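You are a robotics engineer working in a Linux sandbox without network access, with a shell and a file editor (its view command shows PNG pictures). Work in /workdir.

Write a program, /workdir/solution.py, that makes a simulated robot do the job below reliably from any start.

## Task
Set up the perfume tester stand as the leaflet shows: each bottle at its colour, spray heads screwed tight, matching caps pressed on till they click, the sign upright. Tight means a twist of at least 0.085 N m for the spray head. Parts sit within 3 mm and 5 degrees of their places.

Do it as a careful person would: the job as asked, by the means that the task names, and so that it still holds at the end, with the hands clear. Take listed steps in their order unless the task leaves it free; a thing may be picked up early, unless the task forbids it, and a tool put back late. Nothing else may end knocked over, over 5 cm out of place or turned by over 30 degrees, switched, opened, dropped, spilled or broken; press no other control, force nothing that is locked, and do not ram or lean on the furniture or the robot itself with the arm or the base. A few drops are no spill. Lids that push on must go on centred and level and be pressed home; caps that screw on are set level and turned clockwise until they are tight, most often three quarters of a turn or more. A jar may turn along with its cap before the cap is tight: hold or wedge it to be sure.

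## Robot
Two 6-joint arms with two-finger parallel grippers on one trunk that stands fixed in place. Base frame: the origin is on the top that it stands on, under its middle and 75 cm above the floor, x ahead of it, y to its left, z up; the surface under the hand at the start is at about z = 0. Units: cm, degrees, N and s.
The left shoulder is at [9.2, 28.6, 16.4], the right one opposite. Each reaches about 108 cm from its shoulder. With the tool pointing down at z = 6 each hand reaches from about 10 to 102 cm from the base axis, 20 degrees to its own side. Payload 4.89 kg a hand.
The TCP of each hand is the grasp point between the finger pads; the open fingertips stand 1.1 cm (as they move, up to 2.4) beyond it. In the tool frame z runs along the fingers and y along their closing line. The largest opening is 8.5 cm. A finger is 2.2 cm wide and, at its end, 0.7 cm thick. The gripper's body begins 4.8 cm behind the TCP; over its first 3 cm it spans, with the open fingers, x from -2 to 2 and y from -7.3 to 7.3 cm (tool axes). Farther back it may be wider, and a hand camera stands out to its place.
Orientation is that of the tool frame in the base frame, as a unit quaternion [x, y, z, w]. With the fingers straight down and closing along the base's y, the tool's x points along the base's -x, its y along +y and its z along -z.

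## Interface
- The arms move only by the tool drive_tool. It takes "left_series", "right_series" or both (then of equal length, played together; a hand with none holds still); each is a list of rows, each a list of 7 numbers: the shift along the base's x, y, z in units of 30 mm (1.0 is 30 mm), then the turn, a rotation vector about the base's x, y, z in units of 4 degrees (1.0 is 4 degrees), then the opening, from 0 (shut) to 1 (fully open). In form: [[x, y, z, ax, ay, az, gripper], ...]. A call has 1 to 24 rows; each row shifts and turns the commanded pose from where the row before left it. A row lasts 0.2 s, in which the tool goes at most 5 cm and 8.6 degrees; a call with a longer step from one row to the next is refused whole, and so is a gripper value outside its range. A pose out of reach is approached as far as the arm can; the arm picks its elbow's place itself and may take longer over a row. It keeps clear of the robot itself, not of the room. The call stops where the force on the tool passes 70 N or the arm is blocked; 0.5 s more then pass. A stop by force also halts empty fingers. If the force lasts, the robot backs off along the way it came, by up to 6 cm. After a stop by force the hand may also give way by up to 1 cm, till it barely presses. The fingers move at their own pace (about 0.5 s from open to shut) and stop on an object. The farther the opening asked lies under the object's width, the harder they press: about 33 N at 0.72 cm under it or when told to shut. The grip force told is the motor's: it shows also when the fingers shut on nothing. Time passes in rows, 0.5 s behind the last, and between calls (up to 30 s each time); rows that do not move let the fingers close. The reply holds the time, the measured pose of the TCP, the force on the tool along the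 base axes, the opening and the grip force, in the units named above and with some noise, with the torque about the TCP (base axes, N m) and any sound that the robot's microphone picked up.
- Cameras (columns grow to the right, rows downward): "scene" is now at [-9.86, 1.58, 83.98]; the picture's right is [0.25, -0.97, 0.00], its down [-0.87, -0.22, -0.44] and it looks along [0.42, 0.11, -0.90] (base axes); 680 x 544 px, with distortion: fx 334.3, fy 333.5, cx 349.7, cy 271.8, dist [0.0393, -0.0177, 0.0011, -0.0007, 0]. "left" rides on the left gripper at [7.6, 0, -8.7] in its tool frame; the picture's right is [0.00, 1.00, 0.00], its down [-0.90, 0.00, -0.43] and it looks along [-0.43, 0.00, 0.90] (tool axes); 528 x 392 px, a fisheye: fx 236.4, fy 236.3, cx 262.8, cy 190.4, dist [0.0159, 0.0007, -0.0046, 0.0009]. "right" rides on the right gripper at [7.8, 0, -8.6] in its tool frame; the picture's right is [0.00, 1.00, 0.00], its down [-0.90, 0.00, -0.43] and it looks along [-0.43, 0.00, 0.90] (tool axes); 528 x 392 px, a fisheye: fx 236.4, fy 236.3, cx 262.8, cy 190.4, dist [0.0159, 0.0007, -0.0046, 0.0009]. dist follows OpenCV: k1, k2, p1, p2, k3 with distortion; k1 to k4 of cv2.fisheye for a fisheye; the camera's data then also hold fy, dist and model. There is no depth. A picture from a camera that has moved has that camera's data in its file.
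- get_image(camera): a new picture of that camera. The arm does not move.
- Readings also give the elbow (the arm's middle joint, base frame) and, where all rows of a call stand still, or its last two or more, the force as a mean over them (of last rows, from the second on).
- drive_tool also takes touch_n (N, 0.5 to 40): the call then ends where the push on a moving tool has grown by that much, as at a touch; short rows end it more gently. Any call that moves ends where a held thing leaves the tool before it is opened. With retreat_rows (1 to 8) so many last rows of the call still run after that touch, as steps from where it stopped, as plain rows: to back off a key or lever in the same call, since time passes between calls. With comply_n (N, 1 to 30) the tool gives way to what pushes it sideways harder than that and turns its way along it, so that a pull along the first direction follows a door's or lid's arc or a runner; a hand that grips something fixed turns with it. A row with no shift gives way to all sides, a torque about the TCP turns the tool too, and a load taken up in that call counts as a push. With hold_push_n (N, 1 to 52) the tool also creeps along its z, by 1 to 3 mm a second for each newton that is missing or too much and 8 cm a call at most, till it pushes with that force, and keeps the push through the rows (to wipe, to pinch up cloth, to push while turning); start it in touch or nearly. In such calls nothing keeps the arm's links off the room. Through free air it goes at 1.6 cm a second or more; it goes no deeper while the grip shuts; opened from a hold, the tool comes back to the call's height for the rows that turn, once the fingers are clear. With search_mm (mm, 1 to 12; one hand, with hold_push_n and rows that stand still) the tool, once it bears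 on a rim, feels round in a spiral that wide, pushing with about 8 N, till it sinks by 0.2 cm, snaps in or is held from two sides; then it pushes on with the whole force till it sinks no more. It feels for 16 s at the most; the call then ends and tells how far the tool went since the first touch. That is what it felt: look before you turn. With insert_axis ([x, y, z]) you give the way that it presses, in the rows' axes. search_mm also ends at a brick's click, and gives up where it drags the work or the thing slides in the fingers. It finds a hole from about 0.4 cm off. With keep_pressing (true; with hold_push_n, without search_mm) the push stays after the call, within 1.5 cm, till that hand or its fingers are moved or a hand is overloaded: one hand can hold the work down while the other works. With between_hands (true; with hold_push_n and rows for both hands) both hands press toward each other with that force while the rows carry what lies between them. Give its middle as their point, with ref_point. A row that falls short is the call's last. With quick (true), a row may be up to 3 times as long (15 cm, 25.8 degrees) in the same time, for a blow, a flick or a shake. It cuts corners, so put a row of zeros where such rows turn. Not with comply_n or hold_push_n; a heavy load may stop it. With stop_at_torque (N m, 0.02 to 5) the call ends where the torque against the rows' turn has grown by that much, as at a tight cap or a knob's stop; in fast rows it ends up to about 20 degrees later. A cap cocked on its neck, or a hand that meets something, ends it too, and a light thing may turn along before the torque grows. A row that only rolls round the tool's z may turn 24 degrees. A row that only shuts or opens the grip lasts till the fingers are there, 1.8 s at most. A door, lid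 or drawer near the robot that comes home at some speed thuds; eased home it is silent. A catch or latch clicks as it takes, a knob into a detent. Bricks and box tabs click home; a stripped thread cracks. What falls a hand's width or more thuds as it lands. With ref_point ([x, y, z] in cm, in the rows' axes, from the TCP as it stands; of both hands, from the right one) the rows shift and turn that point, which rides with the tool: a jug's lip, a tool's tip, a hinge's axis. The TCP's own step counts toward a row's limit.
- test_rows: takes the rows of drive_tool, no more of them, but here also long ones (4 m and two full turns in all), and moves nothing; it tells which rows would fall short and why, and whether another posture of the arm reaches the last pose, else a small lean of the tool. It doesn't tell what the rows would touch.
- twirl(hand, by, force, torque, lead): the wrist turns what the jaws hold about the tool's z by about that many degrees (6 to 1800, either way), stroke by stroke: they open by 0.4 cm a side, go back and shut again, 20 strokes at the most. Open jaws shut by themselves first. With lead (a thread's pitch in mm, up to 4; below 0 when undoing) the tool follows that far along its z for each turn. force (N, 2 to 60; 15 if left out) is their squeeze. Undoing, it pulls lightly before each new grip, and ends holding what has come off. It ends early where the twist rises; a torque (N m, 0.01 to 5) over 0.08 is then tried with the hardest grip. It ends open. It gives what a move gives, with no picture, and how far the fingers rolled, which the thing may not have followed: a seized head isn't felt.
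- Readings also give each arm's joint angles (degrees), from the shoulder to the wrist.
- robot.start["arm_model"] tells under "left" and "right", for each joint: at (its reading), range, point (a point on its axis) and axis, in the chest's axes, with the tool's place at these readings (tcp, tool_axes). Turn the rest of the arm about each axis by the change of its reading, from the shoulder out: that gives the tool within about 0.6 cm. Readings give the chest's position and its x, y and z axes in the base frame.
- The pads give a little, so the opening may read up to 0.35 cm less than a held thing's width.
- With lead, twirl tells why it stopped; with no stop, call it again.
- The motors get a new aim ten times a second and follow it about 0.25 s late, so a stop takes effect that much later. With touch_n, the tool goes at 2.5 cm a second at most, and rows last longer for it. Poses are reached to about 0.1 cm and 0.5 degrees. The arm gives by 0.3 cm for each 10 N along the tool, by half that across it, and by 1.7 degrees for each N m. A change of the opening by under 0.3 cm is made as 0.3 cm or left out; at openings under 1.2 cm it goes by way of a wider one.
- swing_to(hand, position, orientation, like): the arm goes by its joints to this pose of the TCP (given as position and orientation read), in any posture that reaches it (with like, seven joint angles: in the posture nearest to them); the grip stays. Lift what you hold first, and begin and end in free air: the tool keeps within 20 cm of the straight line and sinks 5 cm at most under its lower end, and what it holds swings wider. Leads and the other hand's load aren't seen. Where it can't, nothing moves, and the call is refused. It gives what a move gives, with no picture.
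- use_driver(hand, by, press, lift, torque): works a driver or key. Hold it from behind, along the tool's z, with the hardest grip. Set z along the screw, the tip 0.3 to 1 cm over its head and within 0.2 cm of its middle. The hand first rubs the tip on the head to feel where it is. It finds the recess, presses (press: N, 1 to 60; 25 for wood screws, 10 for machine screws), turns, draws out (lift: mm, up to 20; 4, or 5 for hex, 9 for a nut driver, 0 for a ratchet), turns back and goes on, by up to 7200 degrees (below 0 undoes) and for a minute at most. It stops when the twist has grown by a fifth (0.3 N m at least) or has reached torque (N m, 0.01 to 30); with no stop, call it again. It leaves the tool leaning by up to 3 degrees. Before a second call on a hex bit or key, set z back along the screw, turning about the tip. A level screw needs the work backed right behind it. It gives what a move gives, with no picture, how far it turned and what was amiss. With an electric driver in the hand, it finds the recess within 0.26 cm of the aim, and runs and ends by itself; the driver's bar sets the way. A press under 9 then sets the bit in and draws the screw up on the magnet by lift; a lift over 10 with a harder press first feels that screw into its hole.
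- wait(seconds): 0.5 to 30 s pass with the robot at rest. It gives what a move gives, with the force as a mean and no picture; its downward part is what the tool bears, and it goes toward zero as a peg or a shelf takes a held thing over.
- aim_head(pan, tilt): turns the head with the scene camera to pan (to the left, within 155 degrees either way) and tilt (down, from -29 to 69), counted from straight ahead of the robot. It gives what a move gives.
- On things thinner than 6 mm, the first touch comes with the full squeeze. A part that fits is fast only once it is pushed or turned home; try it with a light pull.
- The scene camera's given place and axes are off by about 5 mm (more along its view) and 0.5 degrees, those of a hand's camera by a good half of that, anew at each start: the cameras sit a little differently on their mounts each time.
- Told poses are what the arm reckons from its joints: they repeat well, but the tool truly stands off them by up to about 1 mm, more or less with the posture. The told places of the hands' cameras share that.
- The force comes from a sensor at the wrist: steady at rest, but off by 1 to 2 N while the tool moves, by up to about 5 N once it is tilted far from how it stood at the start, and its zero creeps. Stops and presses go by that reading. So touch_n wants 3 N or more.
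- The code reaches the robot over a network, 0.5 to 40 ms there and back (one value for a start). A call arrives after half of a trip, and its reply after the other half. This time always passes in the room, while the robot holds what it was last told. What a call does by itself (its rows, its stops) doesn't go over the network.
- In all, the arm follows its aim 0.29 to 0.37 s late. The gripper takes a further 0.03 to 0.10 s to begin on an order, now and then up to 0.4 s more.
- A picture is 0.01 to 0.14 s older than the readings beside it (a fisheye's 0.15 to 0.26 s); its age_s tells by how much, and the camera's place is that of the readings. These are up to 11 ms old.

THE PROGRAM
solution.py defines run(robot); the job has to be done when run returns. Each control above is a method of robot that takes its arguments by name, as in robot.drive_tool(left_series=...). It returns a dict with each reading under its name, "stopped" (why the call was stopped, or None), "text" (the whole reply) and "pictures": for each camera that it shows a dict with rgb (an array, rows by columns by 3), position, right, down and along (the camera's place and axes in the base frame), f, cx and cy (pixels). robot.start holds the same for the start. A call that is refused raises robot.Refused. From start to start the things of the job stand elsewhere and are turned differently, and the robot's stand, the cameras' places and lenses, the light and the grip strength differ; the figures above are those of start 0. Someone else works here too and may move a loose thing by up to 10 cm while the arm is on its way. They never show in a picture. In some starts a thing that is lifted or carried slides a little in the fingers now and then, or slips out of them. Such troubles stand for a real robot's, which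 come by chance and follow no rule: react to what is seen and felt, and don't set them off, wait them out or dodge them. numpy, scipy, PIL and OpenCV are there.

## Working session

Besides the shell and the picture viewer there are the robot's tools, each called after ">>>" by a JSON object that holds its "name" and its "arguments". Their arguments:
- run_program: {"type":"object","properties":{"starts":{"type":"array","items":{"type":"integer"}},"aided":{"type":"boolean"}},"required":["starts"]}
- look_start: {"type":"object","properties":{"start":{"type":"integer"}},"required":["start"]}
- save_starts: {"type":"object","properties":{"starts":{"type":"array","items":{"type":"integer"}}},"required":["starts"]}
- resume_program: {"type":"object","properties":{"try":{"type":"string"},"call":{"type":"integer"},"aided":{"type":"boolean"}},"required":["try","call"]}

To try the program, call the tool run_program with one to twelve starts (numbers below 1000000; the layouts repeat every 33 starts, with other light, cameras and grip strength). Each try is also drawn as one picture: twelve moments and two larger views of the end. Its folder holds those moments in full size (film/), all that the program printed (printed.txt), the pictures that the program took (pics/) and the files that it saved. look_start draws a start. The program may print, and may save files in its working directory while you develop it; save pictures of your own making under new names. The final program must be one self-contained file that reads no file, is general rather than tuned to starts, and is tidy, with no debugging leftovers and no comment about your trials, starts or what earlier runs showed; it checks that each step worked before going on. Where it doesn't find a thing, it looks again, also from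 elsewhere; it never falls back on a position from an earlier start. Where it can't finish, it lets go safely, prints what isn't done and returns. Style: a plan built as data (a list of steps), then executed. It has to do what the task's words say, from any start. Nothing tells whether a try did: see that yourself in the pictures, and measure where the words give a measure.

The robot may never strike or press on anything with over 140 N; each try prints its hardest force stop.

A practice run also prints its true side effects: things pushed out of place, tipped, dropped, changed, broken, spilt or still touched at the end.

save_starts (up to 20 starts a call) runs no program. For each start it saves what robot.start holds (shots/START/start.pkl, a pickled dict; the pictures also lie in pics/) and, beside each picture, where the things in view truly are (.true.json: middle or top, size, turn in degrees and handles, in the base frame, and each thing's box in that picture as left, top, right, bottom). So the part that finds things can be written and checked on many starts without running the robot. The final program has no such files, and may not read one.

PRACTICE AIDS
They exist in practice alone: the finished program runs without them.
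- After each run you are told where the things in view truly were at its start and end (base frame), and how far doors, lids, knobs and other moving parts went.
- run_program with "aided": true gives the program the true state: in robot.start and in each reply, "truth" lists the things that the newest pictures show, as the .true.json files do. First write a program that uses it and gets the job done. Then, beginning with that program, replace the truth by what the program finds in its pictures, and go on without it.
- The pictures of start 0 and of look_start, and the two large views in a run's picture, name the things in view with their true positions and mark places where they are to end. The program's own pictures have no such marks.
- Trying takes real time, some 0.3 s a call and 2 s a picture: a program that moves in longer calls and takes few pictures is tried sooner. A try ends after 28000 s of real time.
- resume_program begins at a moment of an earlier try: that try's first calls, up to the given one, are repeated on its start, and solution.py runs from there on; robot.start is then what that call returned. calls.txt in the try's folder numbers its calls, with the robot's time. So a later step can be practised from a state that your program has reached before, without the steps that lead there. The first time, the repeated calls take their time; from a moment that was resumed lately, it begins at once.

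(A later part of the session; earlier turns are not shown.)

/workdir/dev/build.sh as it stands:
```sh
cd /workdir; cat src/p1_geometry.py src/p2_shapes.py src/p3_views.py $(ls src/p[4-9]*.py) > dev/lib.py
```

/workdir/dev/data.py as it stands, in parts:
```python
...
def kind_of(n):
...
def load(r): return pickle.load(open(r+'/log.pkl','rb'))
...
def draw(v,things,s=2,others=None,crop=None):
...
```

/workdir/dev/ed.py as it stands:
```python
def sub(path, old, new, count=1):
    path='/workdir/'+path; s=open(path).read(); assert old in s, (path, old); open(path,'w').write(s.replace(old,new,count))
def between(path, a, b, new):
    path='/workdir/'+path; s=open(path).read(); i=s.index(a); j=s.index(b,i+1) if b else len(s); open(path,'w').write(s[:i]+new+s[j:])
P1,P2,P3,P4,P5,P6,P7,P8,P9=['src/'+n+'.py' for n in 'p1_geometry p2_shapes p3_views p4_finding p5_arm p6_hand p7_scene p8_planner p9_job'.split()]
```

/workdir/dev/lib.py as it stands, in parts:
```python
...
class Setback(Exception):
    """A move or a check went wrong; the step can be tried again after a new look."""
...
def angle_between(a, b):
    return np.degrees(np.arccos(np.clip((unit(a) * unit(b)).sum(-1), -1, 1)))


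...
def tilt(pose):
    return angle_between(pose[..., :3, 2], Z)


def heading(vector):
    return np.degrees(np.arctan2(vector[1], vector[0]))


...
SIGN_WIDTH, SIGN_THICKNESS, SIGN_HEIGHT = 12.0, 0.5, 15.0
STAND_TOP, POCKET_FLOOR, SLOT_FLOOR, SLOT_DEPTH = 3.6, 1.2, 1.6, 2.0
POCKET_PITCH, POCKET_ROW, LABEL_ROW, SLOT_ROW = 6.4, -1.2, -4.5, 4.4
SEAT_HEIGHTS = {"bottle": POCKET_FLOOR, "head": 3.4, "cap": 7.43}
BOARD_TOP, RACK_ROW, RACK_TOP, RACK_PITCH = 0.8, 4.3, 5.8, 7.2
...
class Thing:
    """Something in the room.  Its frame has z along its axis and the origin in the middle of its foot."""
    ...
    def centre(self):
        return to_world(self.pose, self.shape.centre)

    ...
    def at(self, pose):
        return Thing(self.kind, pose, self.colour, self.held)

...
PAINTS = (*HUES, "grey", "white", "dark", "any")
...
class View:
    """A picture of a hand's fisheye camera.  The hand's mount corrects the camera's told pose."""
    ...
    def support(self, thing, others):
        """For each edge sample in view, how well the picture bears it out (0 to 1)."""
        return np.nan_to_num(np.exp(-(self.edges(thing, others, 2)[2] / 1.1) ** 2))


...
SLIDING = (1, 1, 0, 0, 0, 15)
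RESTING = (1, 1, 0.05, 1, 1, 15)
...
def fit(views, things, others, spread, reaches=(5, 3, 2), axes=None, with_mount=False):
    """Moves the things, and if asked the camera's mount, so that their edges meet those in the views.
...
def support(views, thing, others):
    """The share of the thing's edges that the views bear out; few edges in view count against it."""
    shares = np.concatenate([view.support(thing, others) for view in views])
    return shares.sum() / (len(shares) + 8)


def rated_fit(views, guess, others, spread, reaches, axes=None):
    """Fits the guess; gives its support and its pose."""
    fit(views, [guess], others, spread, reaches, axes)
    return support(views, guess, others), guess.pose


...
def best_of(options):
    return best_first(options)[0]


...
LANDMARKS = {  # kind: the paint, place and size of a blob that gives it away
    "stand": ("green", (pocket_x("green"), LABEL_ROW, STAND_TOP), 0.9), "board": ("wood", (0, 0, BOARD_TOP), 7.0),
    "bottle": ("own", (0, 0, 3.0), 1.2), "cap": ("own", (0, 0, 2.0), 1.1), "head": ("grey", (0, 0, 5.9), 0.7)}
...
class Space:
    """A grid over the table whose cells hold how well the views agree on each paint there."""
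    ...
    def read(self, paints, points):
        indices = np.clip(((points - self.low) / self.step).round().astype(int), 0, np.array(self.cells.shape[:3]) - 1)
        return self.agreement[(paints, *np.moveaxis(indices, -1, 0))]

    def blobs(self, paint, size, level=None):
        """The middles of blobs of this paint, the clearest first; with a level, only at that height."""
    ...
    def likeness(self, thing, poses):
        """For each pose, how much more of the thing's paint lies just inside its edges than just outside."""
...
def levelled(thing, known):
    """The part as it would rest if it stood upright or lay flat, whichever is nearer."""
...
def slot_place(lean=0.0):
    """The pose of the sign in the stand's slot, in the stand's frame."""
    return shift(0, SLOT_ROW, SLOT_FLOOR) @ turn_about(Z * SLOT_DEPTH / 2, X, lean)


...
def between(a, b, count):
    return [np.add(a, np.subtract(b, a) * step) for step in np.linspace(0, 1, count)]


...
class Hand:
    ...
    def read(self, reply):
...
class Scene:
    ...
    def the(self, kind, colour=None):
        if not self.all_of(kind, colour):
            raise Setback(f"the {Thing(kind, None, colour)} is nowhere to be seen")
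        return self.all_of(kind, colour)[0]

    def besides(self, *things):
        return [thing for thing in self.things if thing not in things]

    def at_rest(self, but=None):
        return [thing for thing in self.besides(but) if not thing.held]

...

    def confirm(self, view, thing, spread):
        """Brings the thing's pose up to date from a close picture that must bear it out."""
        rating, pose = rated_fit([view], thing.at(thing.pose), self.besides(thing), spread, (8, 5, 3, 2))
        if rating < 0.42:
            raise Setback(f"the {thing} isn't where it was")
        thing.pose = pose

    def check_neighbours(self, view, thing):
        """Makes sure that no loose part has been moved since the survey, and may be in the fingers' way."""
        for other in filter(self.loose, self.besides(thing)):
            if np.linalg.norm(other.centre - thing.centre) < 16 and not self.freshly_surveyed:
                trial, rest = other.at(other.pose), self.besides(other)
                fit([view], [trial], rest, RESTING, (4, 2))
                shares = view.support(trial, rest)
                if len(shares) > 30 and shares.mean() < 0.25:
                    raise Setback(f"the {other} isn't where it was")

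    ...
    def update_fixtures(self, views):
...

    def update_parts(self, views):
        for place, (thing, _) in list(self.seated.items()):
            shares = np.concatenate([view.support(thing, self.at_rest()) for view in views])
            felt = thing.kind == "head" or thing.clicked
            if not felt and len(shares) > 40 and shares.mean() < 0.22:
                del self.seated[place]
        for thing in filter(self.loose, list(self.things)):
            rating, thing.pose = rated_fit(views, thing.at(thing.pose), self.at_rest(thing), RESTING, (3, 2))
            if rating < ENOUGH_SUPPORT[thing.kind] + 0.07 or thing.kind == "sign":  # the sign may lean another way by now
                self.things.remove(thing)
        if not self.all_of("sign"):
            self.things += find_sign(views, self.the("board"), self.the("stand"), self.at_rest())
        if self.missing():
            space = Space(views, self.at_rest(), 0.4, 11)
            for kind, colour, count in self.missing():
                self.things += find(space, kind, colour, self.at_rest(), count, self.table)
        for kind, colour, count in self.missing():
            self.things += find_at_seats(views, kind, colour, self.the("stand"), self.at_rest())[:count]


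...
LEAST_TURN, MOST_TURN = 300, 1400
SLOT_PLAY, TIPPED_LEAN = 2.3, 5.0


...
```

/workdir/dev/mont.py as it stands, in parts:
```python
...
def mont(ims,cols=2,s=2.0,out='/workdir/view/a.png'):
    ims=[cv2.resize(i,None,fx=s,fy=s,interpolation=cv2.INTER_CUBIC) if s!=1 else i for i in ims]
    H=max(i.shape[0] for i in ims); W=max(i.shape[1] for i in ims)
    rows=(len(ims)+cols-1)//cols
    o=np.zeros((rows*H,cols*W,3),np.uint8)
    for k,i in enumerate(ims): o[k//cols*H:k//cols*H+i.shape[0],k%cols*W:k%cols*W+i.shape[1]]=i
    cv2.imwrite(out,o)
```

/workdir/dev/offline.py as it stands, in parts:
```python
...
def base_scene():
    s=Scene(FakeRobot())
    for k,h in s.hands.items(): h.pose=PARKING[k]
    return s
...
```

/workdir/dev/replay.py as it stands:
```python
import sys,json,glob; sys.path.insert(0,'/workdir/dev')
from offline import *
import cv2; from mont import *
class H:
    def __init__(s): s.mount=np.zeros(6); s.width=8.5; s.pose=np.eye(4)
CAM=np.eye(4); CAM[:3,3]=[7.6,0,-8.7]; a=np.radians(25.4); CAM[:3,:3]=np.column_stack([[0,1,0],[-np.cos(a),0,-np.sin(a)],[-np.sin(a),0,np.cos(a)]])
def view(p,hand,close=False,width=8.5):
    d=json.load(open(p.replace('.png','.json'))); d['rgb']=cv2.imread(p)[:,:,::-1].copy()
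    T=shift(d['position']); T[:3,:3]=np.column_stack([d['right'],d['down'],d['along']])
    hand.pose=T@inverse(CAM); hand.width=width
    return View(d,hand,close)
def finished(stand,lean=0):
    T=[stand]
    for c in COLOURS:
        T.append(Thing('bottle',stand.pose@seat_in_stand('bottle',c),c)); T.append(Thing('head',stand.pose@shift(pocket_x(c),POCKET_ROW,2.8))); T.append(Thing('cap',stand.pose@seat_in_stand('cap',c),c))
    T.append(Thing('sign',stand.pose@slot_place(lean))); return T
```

```bash
cd /workdir/dev; cat > t_level.py <<'EOF'
from replay import *
import re
from multiprocessing import Pool
def one(r):
    out=[]
    try: st,L=load(r); txt=open(r+'/trace.txt').read()
    except Exception as e: return out
    for m in re.finditer(r'^   v(\d+) ((?:\w+ )?(?:bottle|cap)|spray head) d ',txt,re.M):
        l=L[int(m.group(1))]; h=H(); h.mount=l[6]; h.pose,h.width=l[2],l[3]
        T=[Thing(k,p,c) for k,c,p in l[7]]; C=[t for t in T if str(t)==m.group(2)]
        if not C: continue
        tip=l[2]; t=min(C,key=lambda t:np.linalg.norm(np.cross(t.centre-tip[:3,3],tip[:3,2]))); O=[o for o in T if o is not t]
        lv=levelled(t,O)
        if np.linalg.norm(lv.centre-t.centre)<0.08 and angle_between(lv.axis,t.axis)<2: out.append(None); continue
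        v=View(l[4],h,True); a=t.at(t.pose)
        ra=rated_fit([v],a,O,RESTING,(8,5,3,2))[0]; rb=rated_fit([v],lv,O,RESTING,(8,5,3,2))[0]
        tr=[x for x in l[5] or [] if kind_of(x['name'])==(t.kind,t.colour)]
        s=''
        if tr:
            x=min(tr,key=lambda x:np.linalg.norm(np.array(x['centre'])-t.centre)); s='true tilt %.0f err %.2f / %.2f'%(x['tilt'],np.linalg.norm(a.centre-x['centre']),np.linalg.norm(lv.centre-x['centre']))
        out.append((rb-ra,'%s v%s %s tilt %.0f dz %.2f  %.2f / %.2f %s'%(r[-12:],m.group(1),t,tilt(t.pose),lv.centre[2]-t.centre[2],ra,rb,s)))
    return out
R=[p[:-8] for p in sorted(glob.glob('/workdir/runs/0[23]*/log.pkl'))]
with Pool(2) as p: A=sum(p.map(one,R),[])
B=sorted([a for a in A if a],reverse=True); print(len(R),len(A),len(B))
for d,s in B[:45]: print('%.2f'%d,s)
EOF
time python t_level.py
```

```text
94 1079 63
0.12 024_start148 v21 spray head tilt 5 dz -0.08  0.65 / 0.77 true tilt 0 err 0.16 / 0.13
0.10 031_start220 v54 blue cap tilt 1 dz 0.14  0.65 / 0.75 true tilt 0 err 0.19 / 0.08
0.08 025_start148 v29 spray head tilt 5 dz -0.09  0.59 / 0.67 true tilt 0 err 0.18 / 0.08
0.07 031_start229 v36 pink cap tilt 0 dz 0.21  0.55 / 0.62 true tilt 0 err 0.22 / 0.03
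0.07 029_start110 v38 pink cap tilt 1 dz 0.16  0.58 / 0.65 true tilt 0 err 0.24 / 0.14
0.06 029_start165 v32 pink cap tilt 1 dz 0.14  0.51 / 0.57 true tilt 0 err 0.30 / 0.23
0.06 030_start199 v35 pink cap tilt 1 dz 0.18  0.59 / 0.65 true tilt 0 err 0.29 / 0.20
0.05 029_start190 v13 yellow bottle tilt 1 dz -0.22  0.63 / 0.68 true tilt 0 err 0.23 / 0.13
0.04 023_start108 v84 spray head tilt 90 dz 0.44  0.62 / 0.66 true tilt 89 err 0.68 / 0.14
0.04 023_start108 v86 spray head tilt 90 dz 0.16  0.66 / 0.71 true tilt 89 err 0.24 / 0.16
0.04 025_start165 v21 spray head tilt 8 dz -0.02  0.52 / 0.56 true tilt 0 err 0.51 / 0.28
0.04 023_start113 v44 spray head tilt 90 dz 0.13  0.72 / 0.76 true tilt 89 err 0.27 / 0.14
0.03 031_start234 v26 green bottle tilt 0 dz -0.24  0.68 / 0.71 true tilt 0 err 0.28 / 0.10
0.03 023_start113 v52 spray head tilt 89 dz -0.12  0.72 / 0.76 true tilt 89 err 0.14 / 0.09
0.03 031_start234 v21 yellow bottle tilt 0 dz -0.27  0.55 / 0.58 true tilt 0 err 0.30 / 0.07
0.03 024_start108 v18 spray head tilt 4 dz -0.03  0.59 / 0.62 true tilt 0 err 0.29 / 0.15
0.03 029_start190 v27 spray head tilt 90 dz -0.28  0.76 / 0.78 true tilt 89 err 0.29 / 0.08
0.02 022_start101 v12 yellow bottle tilt 91 dz -0.17  0.80 / 0.82 true tilt 90 err 0.24 / 0.15
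0.02 025_start150 v23 spray head tilt 87 dz 0.03  0.74 / 0.76 true tilt 86 err 0.10 / 0.10
0.02 031_start234 v57 green cap tilt 0 dz -0.11  0.51 / 0.53 true tilt 0 err 0.19 / 0.15
0.02 024_start145 v126 blue cap tilt 85 dz 0.01  0.71 / 0.73 true tilt 88 err 0.10 / 0.06
0.02 025_start170 v12 yellow bottle tilt 1 dz -0.15  0.56 / 0.57 true tilt 0 err 0.16 / 0.05
0.02 023_start113 v26 spray head tilt 89 dz -0.13  0.76 / 0.77 true tilt 89 err 0.12 / 0.09
0.01 023_start108 v18 spray head tilt 91 dz -0.09  0.73 / 0.74 true tilt 89 err 0.10 / 0.09
0.01 025_start110 v21 spray head tilt 85 dz 0.21  0.72 / 0.73 true tilt 84 err 0.18 / 0.32
0.01 022_start101 v58 green cap tilt 1 dz -0.08  0.60 / 0.61 true tilt 0 err 0.17 / 0.16
0.01 031_start234 v19 pink bottle tilt 0 dz -0.19  0.73 / 0.74 true tilt 0 err 0.24 / 0.13
0.01 031_start234 v24 blue bottle tilt 0 dz -0.14  0.73 / 0.74 true tilt 0 err 0.22 / 0.14
0.01 023_start113 v48 spray head tilt 90 dz 0.28  0.75 / 0.76 true tilt 89 err 0.40 / 0.18
0.01 029_start190 v10 pink bottle tilt 0 dz -0.15  0.71 / 0.71 true tilt 0 err 0.16 / 0.07
0.00 023_start113 v18 spray head tilt 90 dz -0.33  0.72 / 0.73 true tilt 89 err 0.37 / 0.12
0.00 022_start110 v53 spray head tilt 85 dz 0.23  0.72 / 0.72 true tilt 84 err 0.18 / 0.32
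-0.00 025_start145 v33 spray head tilt 90 dz -0.10  0.79 / 0.79 true tilt 89 err 0.21 / 0.11
-0.00 031_start220 v57 green cap tilt 2 dz 0.14  0.65 / 0.65 true tilt 0 err 0.21 / 0.12
-0.00 022_start120 v18 spray head tilt 89 dz -0.11  0.81 / 0.81 true tilt 89 err 0.19 / 0.18
-0.00 029_start110 v21 spray head tilt 84 dz 0.21  0.75 / 0.74 true tilt 84 err 0.17 / 0.31
-0.01 024_start150 v23 spray head tilt 86 dz 0.08  0.70 / 0.69 true tilt 86 err 0.05 / 0.10
-0.01 030_start208 v28 spray head tilt 90 dz -0.18  0.69 / 0.69 true tilt 89 err 0.18 / 0.11
-0.01 029_start171 v12 yellow bottle tilt 0 dz -0.11  0.75 / 0.74 true tilt 0 err 0.13 / 0.10
-0.02 023_start113 v16 spray head tilt 89 dz -0.16  0.76 / 0.74 true tilt 89 err 0.20 / 0.15
-0.02 031_start234 v51 yellow cap tilt 0 dz -0.10  0.65 / 0.63 true tilt 0 err 0.22 / 0.19
-0.02 031_start220 v36 pink cap tilt 1 dz 0.17  0.61 / 0.59 true tilt 0 err 0.22 / 0.15
-0.02 031_start234 v36 spray head tilt 84 dz 0.13  0.78 / 0.76 true tilt 83 err 0.30 / 0.46
-0.03 031_start234 v48 pink cap tilt 0 dz -0.10  0.65 / 0.63 true tilt 0 err 0.18 / 0.13
-0.03 029_start110 v47 green cap tilt 2 dz 0.13  0.57 / 0.54 true tilt 0 err 0.18 / 0.10
real	0m6.079s
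user	0m6.160s
sys	0m3.103s
```

```bash
cd /workdir/dev; python - <<'EOF'
from ed import *
between(P7,'    def confirm(self','    def check_neighbours','''    def confirm(self, view, thing, spread):
        """Brings the thing's pose up to date from a close picture that must bear it out; it may lie flatter than it seemed."""
        others = self.besides(thing)
        guesses = [(0, thing.at(thing.pose))] + ([(0.02, levelled(thing, others))] if spread is RESTING else [])
        rating, pose = best_of((rated_fit([view], guess, others, spread, (8, 5, 3, 2))[0] - doubt, guess.pose)
                               for doubt, guess in guesses)
        if rating < 0.42:
            raise Setback(f"the {thing} isn't where it was")
        thing.pose = pose

''')
between(P7,'    def update_parts','        for thing in filter(self.loose, list','''    def still_seated(self, views, thing):
        """Whether the part was felt to go home, is hidden, or shows at its seat; the sign may show there at any lean."""
        if thing.kind == "head" or thing.clicked:
            return True
        poses = [thing.pose]
        if thing.kind == "sign":
            poses += [self.the("stand").pose @ slot_place(lean) for lean in np.linspace(-SLOT_PLAY, SLOT_PLAY, 9)]
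        ratings = (np.concatenate([view.support(thing.at(pose), self.at_rest(thing)) for view in views]) for pose in poses)
        return any(len(shares) <= 40 or shares.mean() >= 0.22 for shares in ratings)

    def update_parts(self, views):
        self.seated = {place: seated for place, seated in self.seated.items() if self.still_seated(views, seated[0])}
''')
sub(P9,'SLOT_PLAY, TIPPED_LEAN = 2.3, 5.0\n','TIPPED_LEAN = 5.0\n')
sub(P2,'STAND_TOP, POCKET_FLOOR, SLOT_FLOOR, SLOT_DEPTH = 3.6, 1.2, 1.6, 2.0\n','STAND_TOP, POCKET_FLOOR, SLOT_FLOOR, SLOT_DEPTH = 3.6, 1.2, 1.6, 2.0\nSLOT_PLAY = 2.3  # degrees that the sign can lean either way\n')
EOF
sh build.sh 2>/dev/null || (cd ..; sh dev/build.sh); awk 'length>128' lib.py
cat > t_last.py <<'EOF'
from replay import *
from multiprocessing import Pool
def one(r):
    P=sorted(glob.glob(r+'/pics/*_left.png'))
    h=H(); V=[view(p,h) for p in P[-7:]]; cal=[view(p,h) for p in P[1:11]]
    s=base_scene(); s.update_fixtures(cal[:7]); st=s.the('stand'); b=s.the('board')
    fit(cal,[st,b],[],SLIDING,(8,6,4,3,2,1.5),with_mount=True)
    s2=base_scene(); s2.update_fixtures(V); st=s2.the('stand'); b=s2.the('board')
    T=finished(st)+[b]; fit(V,[st],T,SLIDING,(6,4,3,2)); T=finished(st)+[b]
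    m=lambda t,T:np.concatenate([v.support(t,T) for v in V]).mean()
    bot=[m(t,T) for t in T if t.kind=='bottle']; O=[t for t in T if t.kind!='sign']
    sg=[m(Thing('sign',st.pose@slot_place(l)),O) for l in np.linspace(-2.3,2.3,9)]
    # the same test where no sign is: the first survey
    st0=s.the('stand'); no=max(np.concatenate([v.support(Thing('sign',st0.pose@slot_place(l)),s.things) for v in cal[:7]]).mean() for l in np.linspace(-2.3,2.3,9))
    return '%s bottles %s sign %s best %.2f absent %.2f'%(r[-13:],np.array(bot),np.array(sg),max(sg),no)
with Pool(2) as p:
    for x in p.imap(one,sorted(glob.glob('/workdir/runs/03[28]_*'))): print(x,flush=True)
EOF
time python t_last.py
```

```text
032_start1001 bottles [0.53 0.12 0.16 0.71] sign [0.31 0.31 0.4  0.63 0.72 0.51 0.43 0.39 0.36] best 0.72 absent 0.18
032_start1004 bottles [0.52 0.72 0.69 0.73] sign [0.66 0.35 0.26 0.32 0.26 0.25 0.29 0.32 0.28] best 0.66 absent 0.15
032_start1007 bottles [0.69 0.68 0.52 0.6 ] sign [0.29 0.29 0.35 0.61 0.71 0.47 0.3  0.3  0.3 ] best 0.71 absent 0.19
032_start1010 bottles [0.63 0.72 0.79 0.79] sign [0.8  0.62 0.49 0.35 0.28 0.27 0.28 0.31 0.32] best 0.80 absent 0.16
032_start1013 bottles [0.57 0.32 0.44 0.73] sign [0.2  0.27 0.26 0.31 0.49 0.7  0.51 0.37 0.34] best 0.70 absent 0.16
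032_start1016 bottles [0.51 0.48 0.57 0.74] sign [0.24 0.24 0.16 0.32 0.59 0.46 0.21 0.25 0.28] best 0.59 absent 0.10
032_start1019 bottles [0.7  0.62 0.67 0.64] sign [0.25 0.22 0.2  0.22 0.28 0.36 0.4  0.44 0.65] best 0.65 absent 0.17
032_start1022 bottles [0.69 0.72 0.71 0.74] sign [0.43 0.57 0.74 0.59 0.33 0.25 0.26 0.27 0.3 ] best 0.74 absent 0.10
032_start1025 bottles [0.69 0.57 0.75 0.81] sign [0.24 0.24 0.33 0.28 0.29 0.49 0.66 0.45 0.26] best 0.66 absent 0.17
032_start1028 bottles [0.56 0.58 0.61 0.66] sign [0.29 0.44 0.72 0.55 0.32 0.3  0.32 0.29 0.25] best 0.72 absent 0.19
032_start1031 bottles [0.76 0.55 0.65 0.61] sign [0.43 0.43 0.61 0.69 0.49 0.42 0.29 0.27 0.21] best 0.69 absent 0.17
032_start1032 bottles [0.81 0.58 0.66 0.64] sign [0.79 0.6  0.48 0.39 0.32 0.3  0.27 0.27 0.34] best 0.79 absent 0.23multiprocessing.pool.RemoteTraceback: 
"""
Traceback (most recent call last):
  File "/workdir/dev/t_last.py", line 6, in one
    s=base_scene(); s.update_fixtures(cal[:7]); st=s.the('stand'); b=s.the('board')
                                                   ~~~~~^^^^^^^^^
  File "/workdir/dev/lib.py", line 1147, in the
    raise Setback(f"the {Thing(kind, None, colour)} is nowhere to be seen")
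lib.Setback: the stand is nowhere to be seen
"""

The above exception was the direct cause of the following exception:

Traceback (most recent call last):
  File "/workdir/dev/t_last.py", line 17, in <module>
    for x in p.imap(one,sorted(glob.glob('/workdir/runs/03[28]_*'))): print(x,flush=True)
             ~~~~~~^^^^^^^^^^^^^^^^^^^^^^^^^^^^^^^^^^^^^^^^^^^^^^^^^
lib.Setback: the stand is nowhere to be seen

real	1m7.742s
user	2m8.428s
sys	0m4.264s
```

```bash
cd /workdir/dev; cat ../runs/032_start1001/printed.txt; ls ../runs/038_start2013/pics | grep png | head -30 | tr '\n' ' '; cat > t_1001.py <<'EOF'
from replay import *
r='/workdir/runs/032_start1001'
P=sorted(glob.glob(r+'/pics/*_left.png'))
h=H(); V=[view(p,h) for p in P[-7:]]; cal=[view(p,h) for p in P[1:11]]
s=base_scene(); s.update_fixtures(cal[:7]); st=s.the('stand'); b=s.the('board')
fit(cal,[st,b],[],SLIDING,(8,6,4,3,2,1.5),with_mount=True); print(h.mount)
s2=base_scene(); s2.update_fixtures(V); st=s2.the('stand'); b=s2.the('board')
T=finished(st)+[b]; fit(V,[st],T,SLIDING,(6,4,3,2)); T=finished(st)+[b]; print(support(V,st,T))
for t in T:
    if t.kind=='bottle':
        print(t,[(len(x),round(float(x.mean()),2)) for x in [v.support(t,T) for v in V] if len(x)])
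        g=t.at(t.pose); print(rated_fit(V,g,[o for o in T if o is not t],RESTING,(3,2))[0],g.centre-t.centre)
ims=[draw(v,T,4)[300:1200,200:1500] for v in V[2:6]]
mont(ims,2,0.8)
P=sorted(glob.glob('/workdir/runs/038_start2013/pics/*_left.png'))
mont([cv2.imread(p) for p in P[1:13]],4,1,'/workdir/view/b.png')
EOF
python t_1001.py
```

```text
The tester stand is set up.
000_left.png 000_right.png 000_scene.png 009_left.png 014_left.png 019_left.png 024_left.png 027_left.png 031_left.png 034_left.png 038_left.png 041_left.png 044_left.png 047_left.png 049_left.png 052_left.png 057_left.png 061_left.png 064_left.png 068_left.png 071_left.png 073_left.png 076_left.png 084_left.png 093_left.png 102_left.png 109_left.png 117_left.png 124_left.png 132_left.png [ 0.26 -0.08  0.54  0.17 -0.15  0.  ]
0.7862048880723322
pink bottle [(26, 0.6), (32, 0.61), (22, 0.51), (34, 0.07), (33, 0.89)]
0.5441070158823057 [ 0.01 -0.04 -0.  ]
yellow bottle [(14, 0.07), (2, 0.47)]
0.08901707892285973 [ 0.09  0.   -0.  ]
blue bottle [(2, 0.76), (16, 0.09)]
0.14946471914866805 [ 0.22 -0.01  0.  ]
green bottle [(50, 0.79), (50, 0.74), (48, 0.89), (2, 0.47), (28, 0.38), (27, 0.55), (33, 0.7)]
0.7037902903234913 [ 0. -0.  0.]
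```

View /workdir/view/a.png

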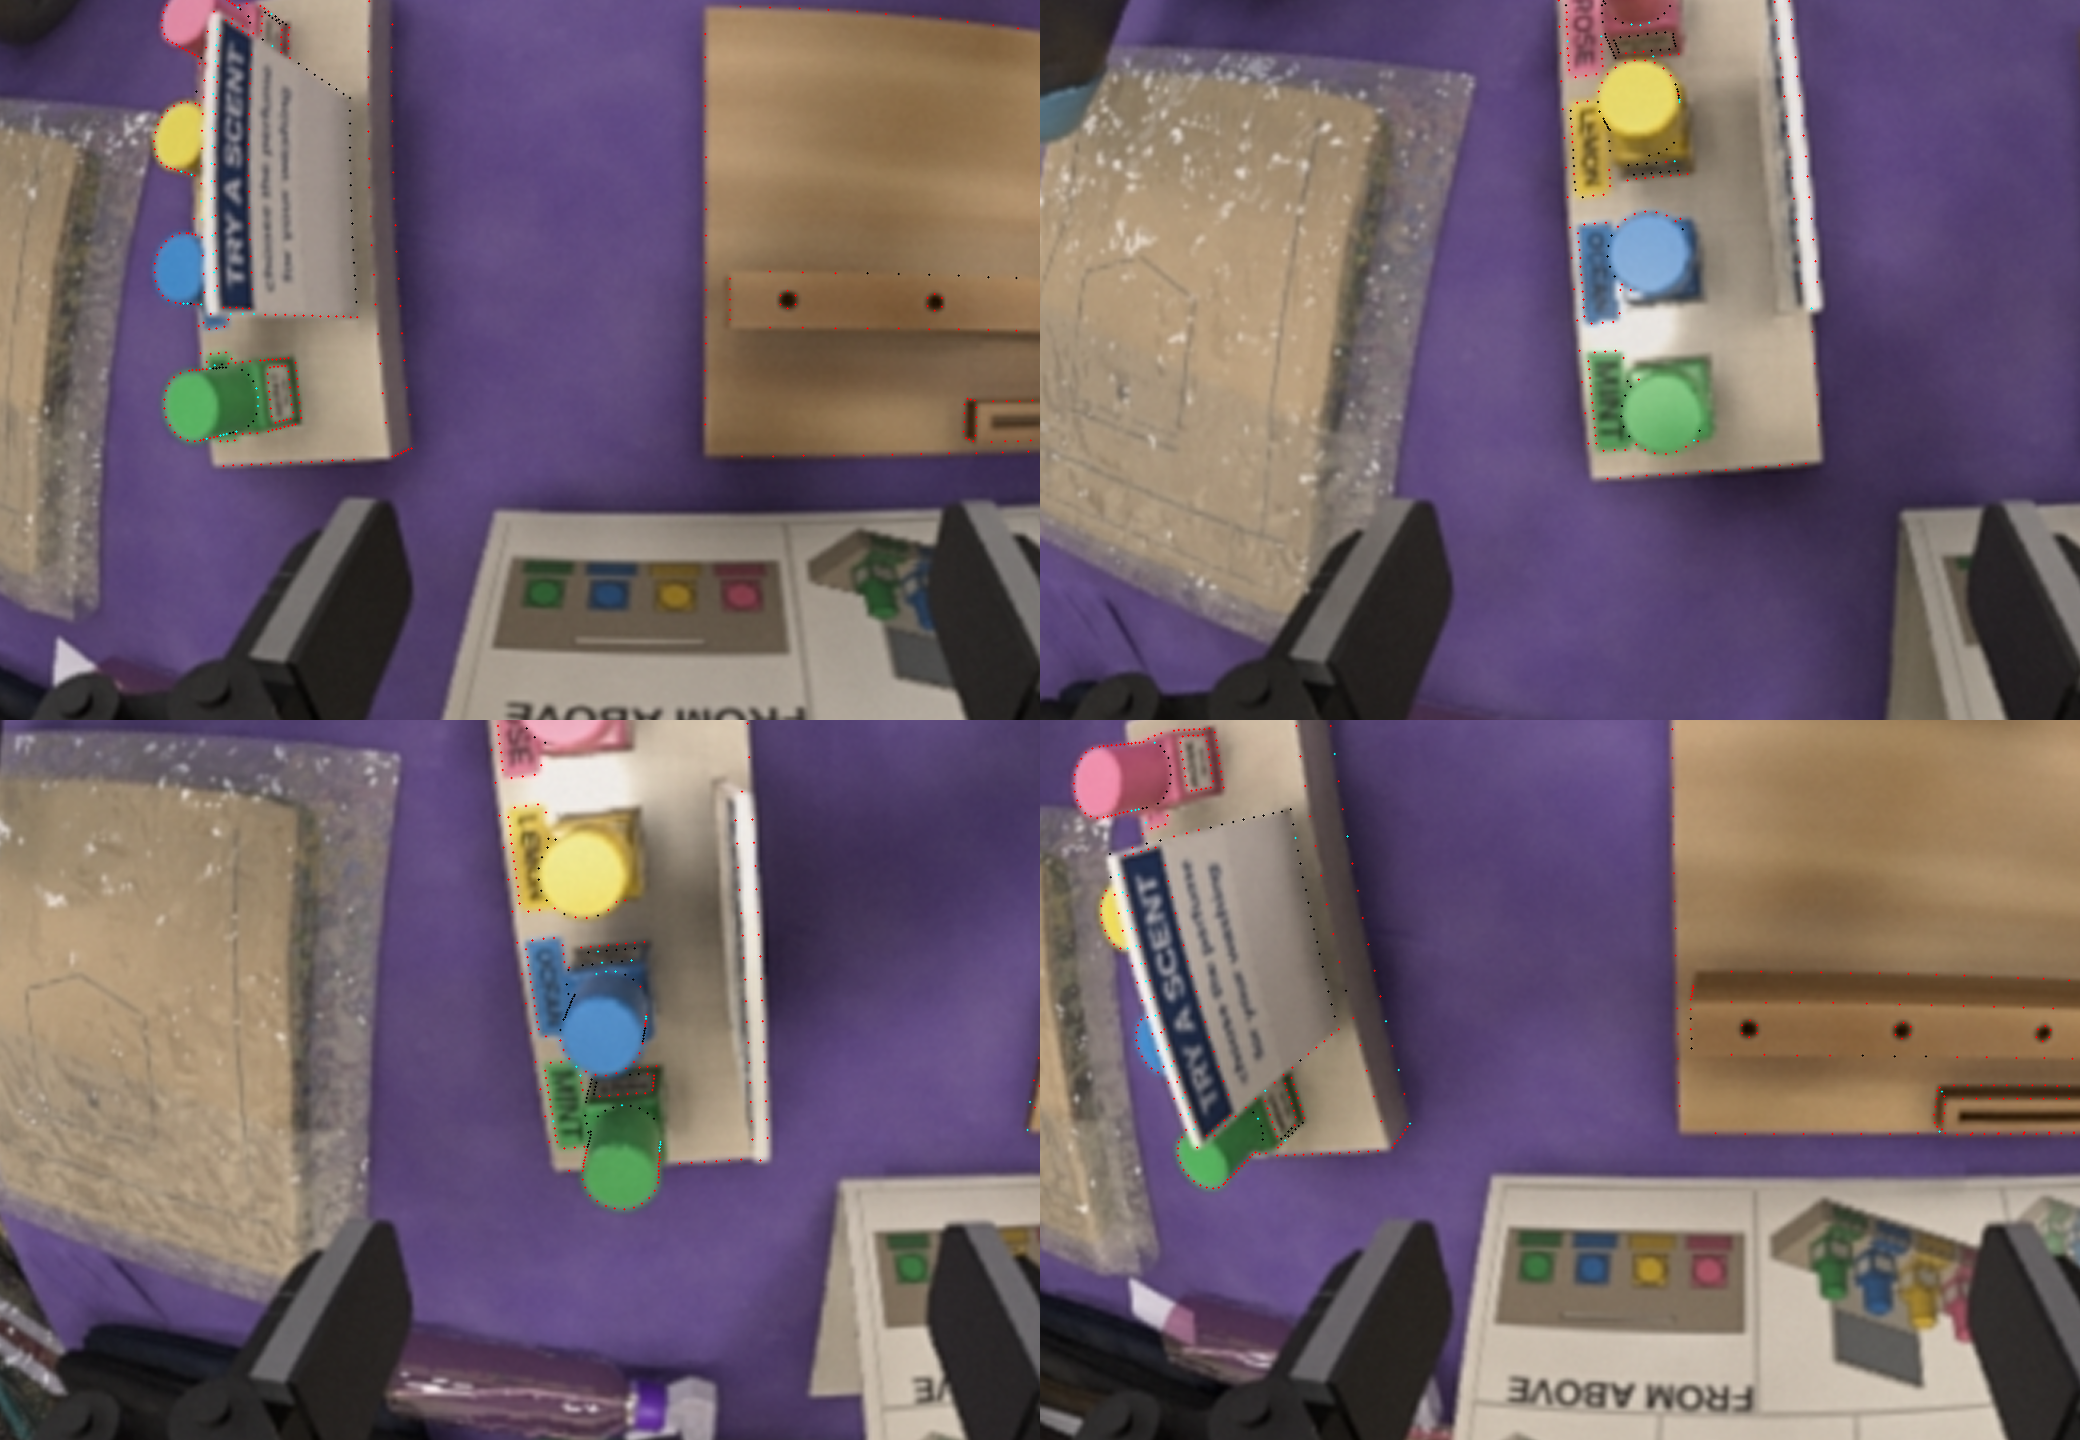

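View /workdir/view/b.png

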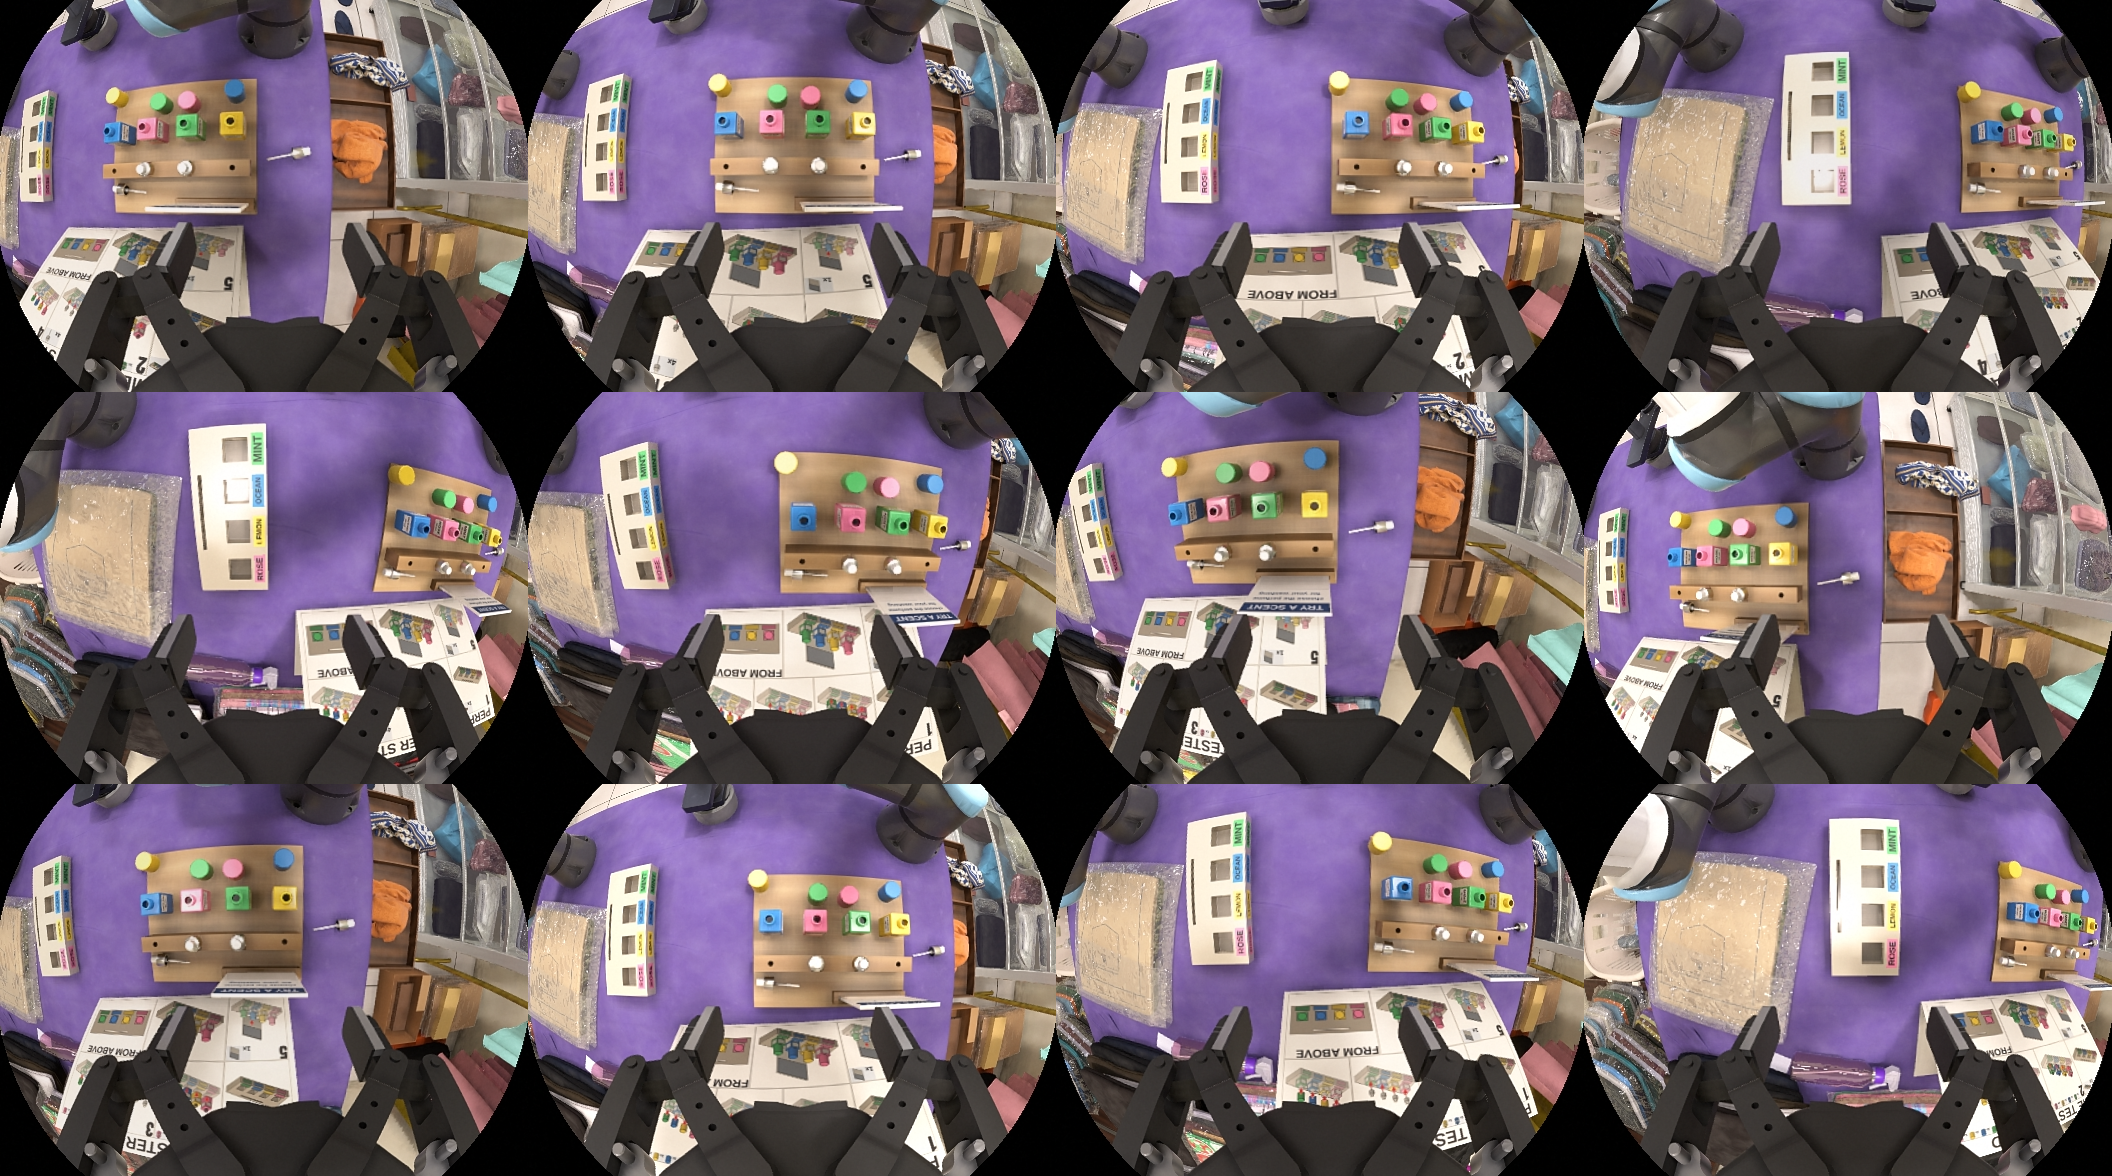

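```bash
cd /workdir/dev; cat > t_2013.py <<'EOF'
from replay import *
P=sorted(glob.glob('/workdir/runs/038_start2013/pics/*_left.png'))
h=H(); V=[view(p,h) for p in P[1:8]]
sp=Space(V,[],0.8,4); paint,landmark,size=LANDMARKS['stand']
B=sp.blobs(paint,size,landmark[2]); print(B[:12])
best=None
for b in B[:5]:
    for g in sp.guesses(Thing('stand',None),b,[]):
        c,hd,lk=g.centre,heading(g.pose[:3,0]),sp.likeness(g,g.pose[None])[0]
        fit(V,[g],[],SLIDING,(8,5,4)); s=support(V,g,[]); print(b,c,round(hd),round(lk,2),'->',g.centre,round(heading(g.pose[:3,0]),1),round(s,2))
        if best is None or s>best[0]: best=s,g
ims=[draw(V[k],[best[1]],2) for k in (2,3)]+[cv2.resize((np.dstack([V[k].paints[PAINTS.index(n)] for n in('grey','green','wood')])*255).astype(np.uint8),None,fx=2,fy=2) for k in (2,3)]
mont(ims,2,1)
EOF
python t_2013.py
```

```text
[[ 22.88  22.04   3.6 ]
 [ 27.68  29.24   3.6 ]
 [ 50.08  -1.96   3.6 ]
 [ 49.28  14.84   3.6 ]
 [ 17.28 -12.36   3.6 ]
 [ 19.68 -12.36   3.6 ]
 [ 47.68  15.64   3.6 ]
 [ 57.28 -30.76   3.6 ]
 [ 18.08  -7.56   3.6 ]
 [ 14.88 -17.96   3.6 ]
 [ 15.68 -20.36   3.6 ]]
[22.88 22.04  3.6 ] [16.03 11.22  1.8 ] 90 0.69 -> [15.92 11.1   1.8 ] 87.0 0.04
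[22.88 22.04  3.6 ] [12.34 21.19  1.8 ] 30 0.64 -> [12.39 21.17  1.8 ] 30.2 0.08
[22.88 22.04  3.6 ] [25.76  8.81  1.8 ] 127 0.67 -> [25.82  8.97  1.8 ] 127.1 0.08
[22.88 22.04  3.6 ] [12.63 29.11  1.8 ] -12 0.56 -> [12.64 29.07  1.8 ] -13.7 0.09
[27.68 29.24  3.6 ] [16.01 26.4   1.8 ] 36 0.57 -> [16.02 26.91  1.8 ] 31.7 0.09
[27.68 29.24  3.6 ] [15.44 32.03  1.8 ] 6 0.55 -> [15.11 32.28  1.8 ] 2.5 0.1
[27.68 29.24  3.6 ] [21.56 18.89  1.8 ] 81 0.48 -> [21.18 18.48  1.8 ] 78.6 0.11
[27.68 29.24  3.6 ] [37.89 34.53  1.8 ] -129 0.45 -> [37.88 34.4   1.8 ] -130.2 0.16
[50.08 -1.96  3.6 ] [ 47.87 -13.7    1.8 ] 105 0.73 -> [ 47.63 -14.09   1.8 ] 103.7 0.07
[50.08 -1.96  3.6 ] [39.69 -0.14  1.8 ] 2 0.71 -> [40.57 -1.53  1.8 ] 8.4 0.1
[50.08 -1.96  3.6 ] [ 42.67 -11.25   1.8 ] 74 0.68 -> [ 42.61 -10.98   1.8 ] 72.8 0.11
[50.08 -1.96  3.6 ] [57.3  -9.87  1.8 ] 159 0.52 -> [57.63 -9.68  1.8 ] 160.4 0.19
[49.28 14.84  3.6 ] [38.46  9.08  1.8 ] 49 0.62 -> [38.82  9.16  1.8 ] 49.9 0.11
[49.28 14.84  3.6 ] [49.74  4.45  1.8 ] 119 0.42 -> [49.79  4.55  1.8 ] 119.4 0.22
[49.28 14.84  3.6 ] [59.34 11.97  1.8 ] -175 0.39 -> [59.3  11.39  1.8 ] -176.2 0.23
[49.28 14.84  3.6 ] [50.07 25.37  1.8 ] -73 0.37 -> [49.95 25.02  1.8 ] -72.6 0.25
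[ 17.28 -12.36   3.6 ] [ 27.71 -17.44   1.8 ] 180 0.86 -> [ 27.71 -16.62   1.8 ] -179.0 0.37
[ 17.28 -12.36   3.6 ] [  6.17 -17.32   1.8 ] 52 0.77 -> [  6.71 -18.71   1.8 ] 55.4 0.09
[ 17.28 -12.36   3.6 ] [24.77 -8.45  1.8 ] -127 0.78 -> [25.07 -8.98  1.8 ] -128.7 0.15
[ 17.28 -12.36   3.6 ] [17.42  0.67  1.8 ] -64 0.75 -> [17.46 -0.12  1.8 ] -64.8 0.08
```

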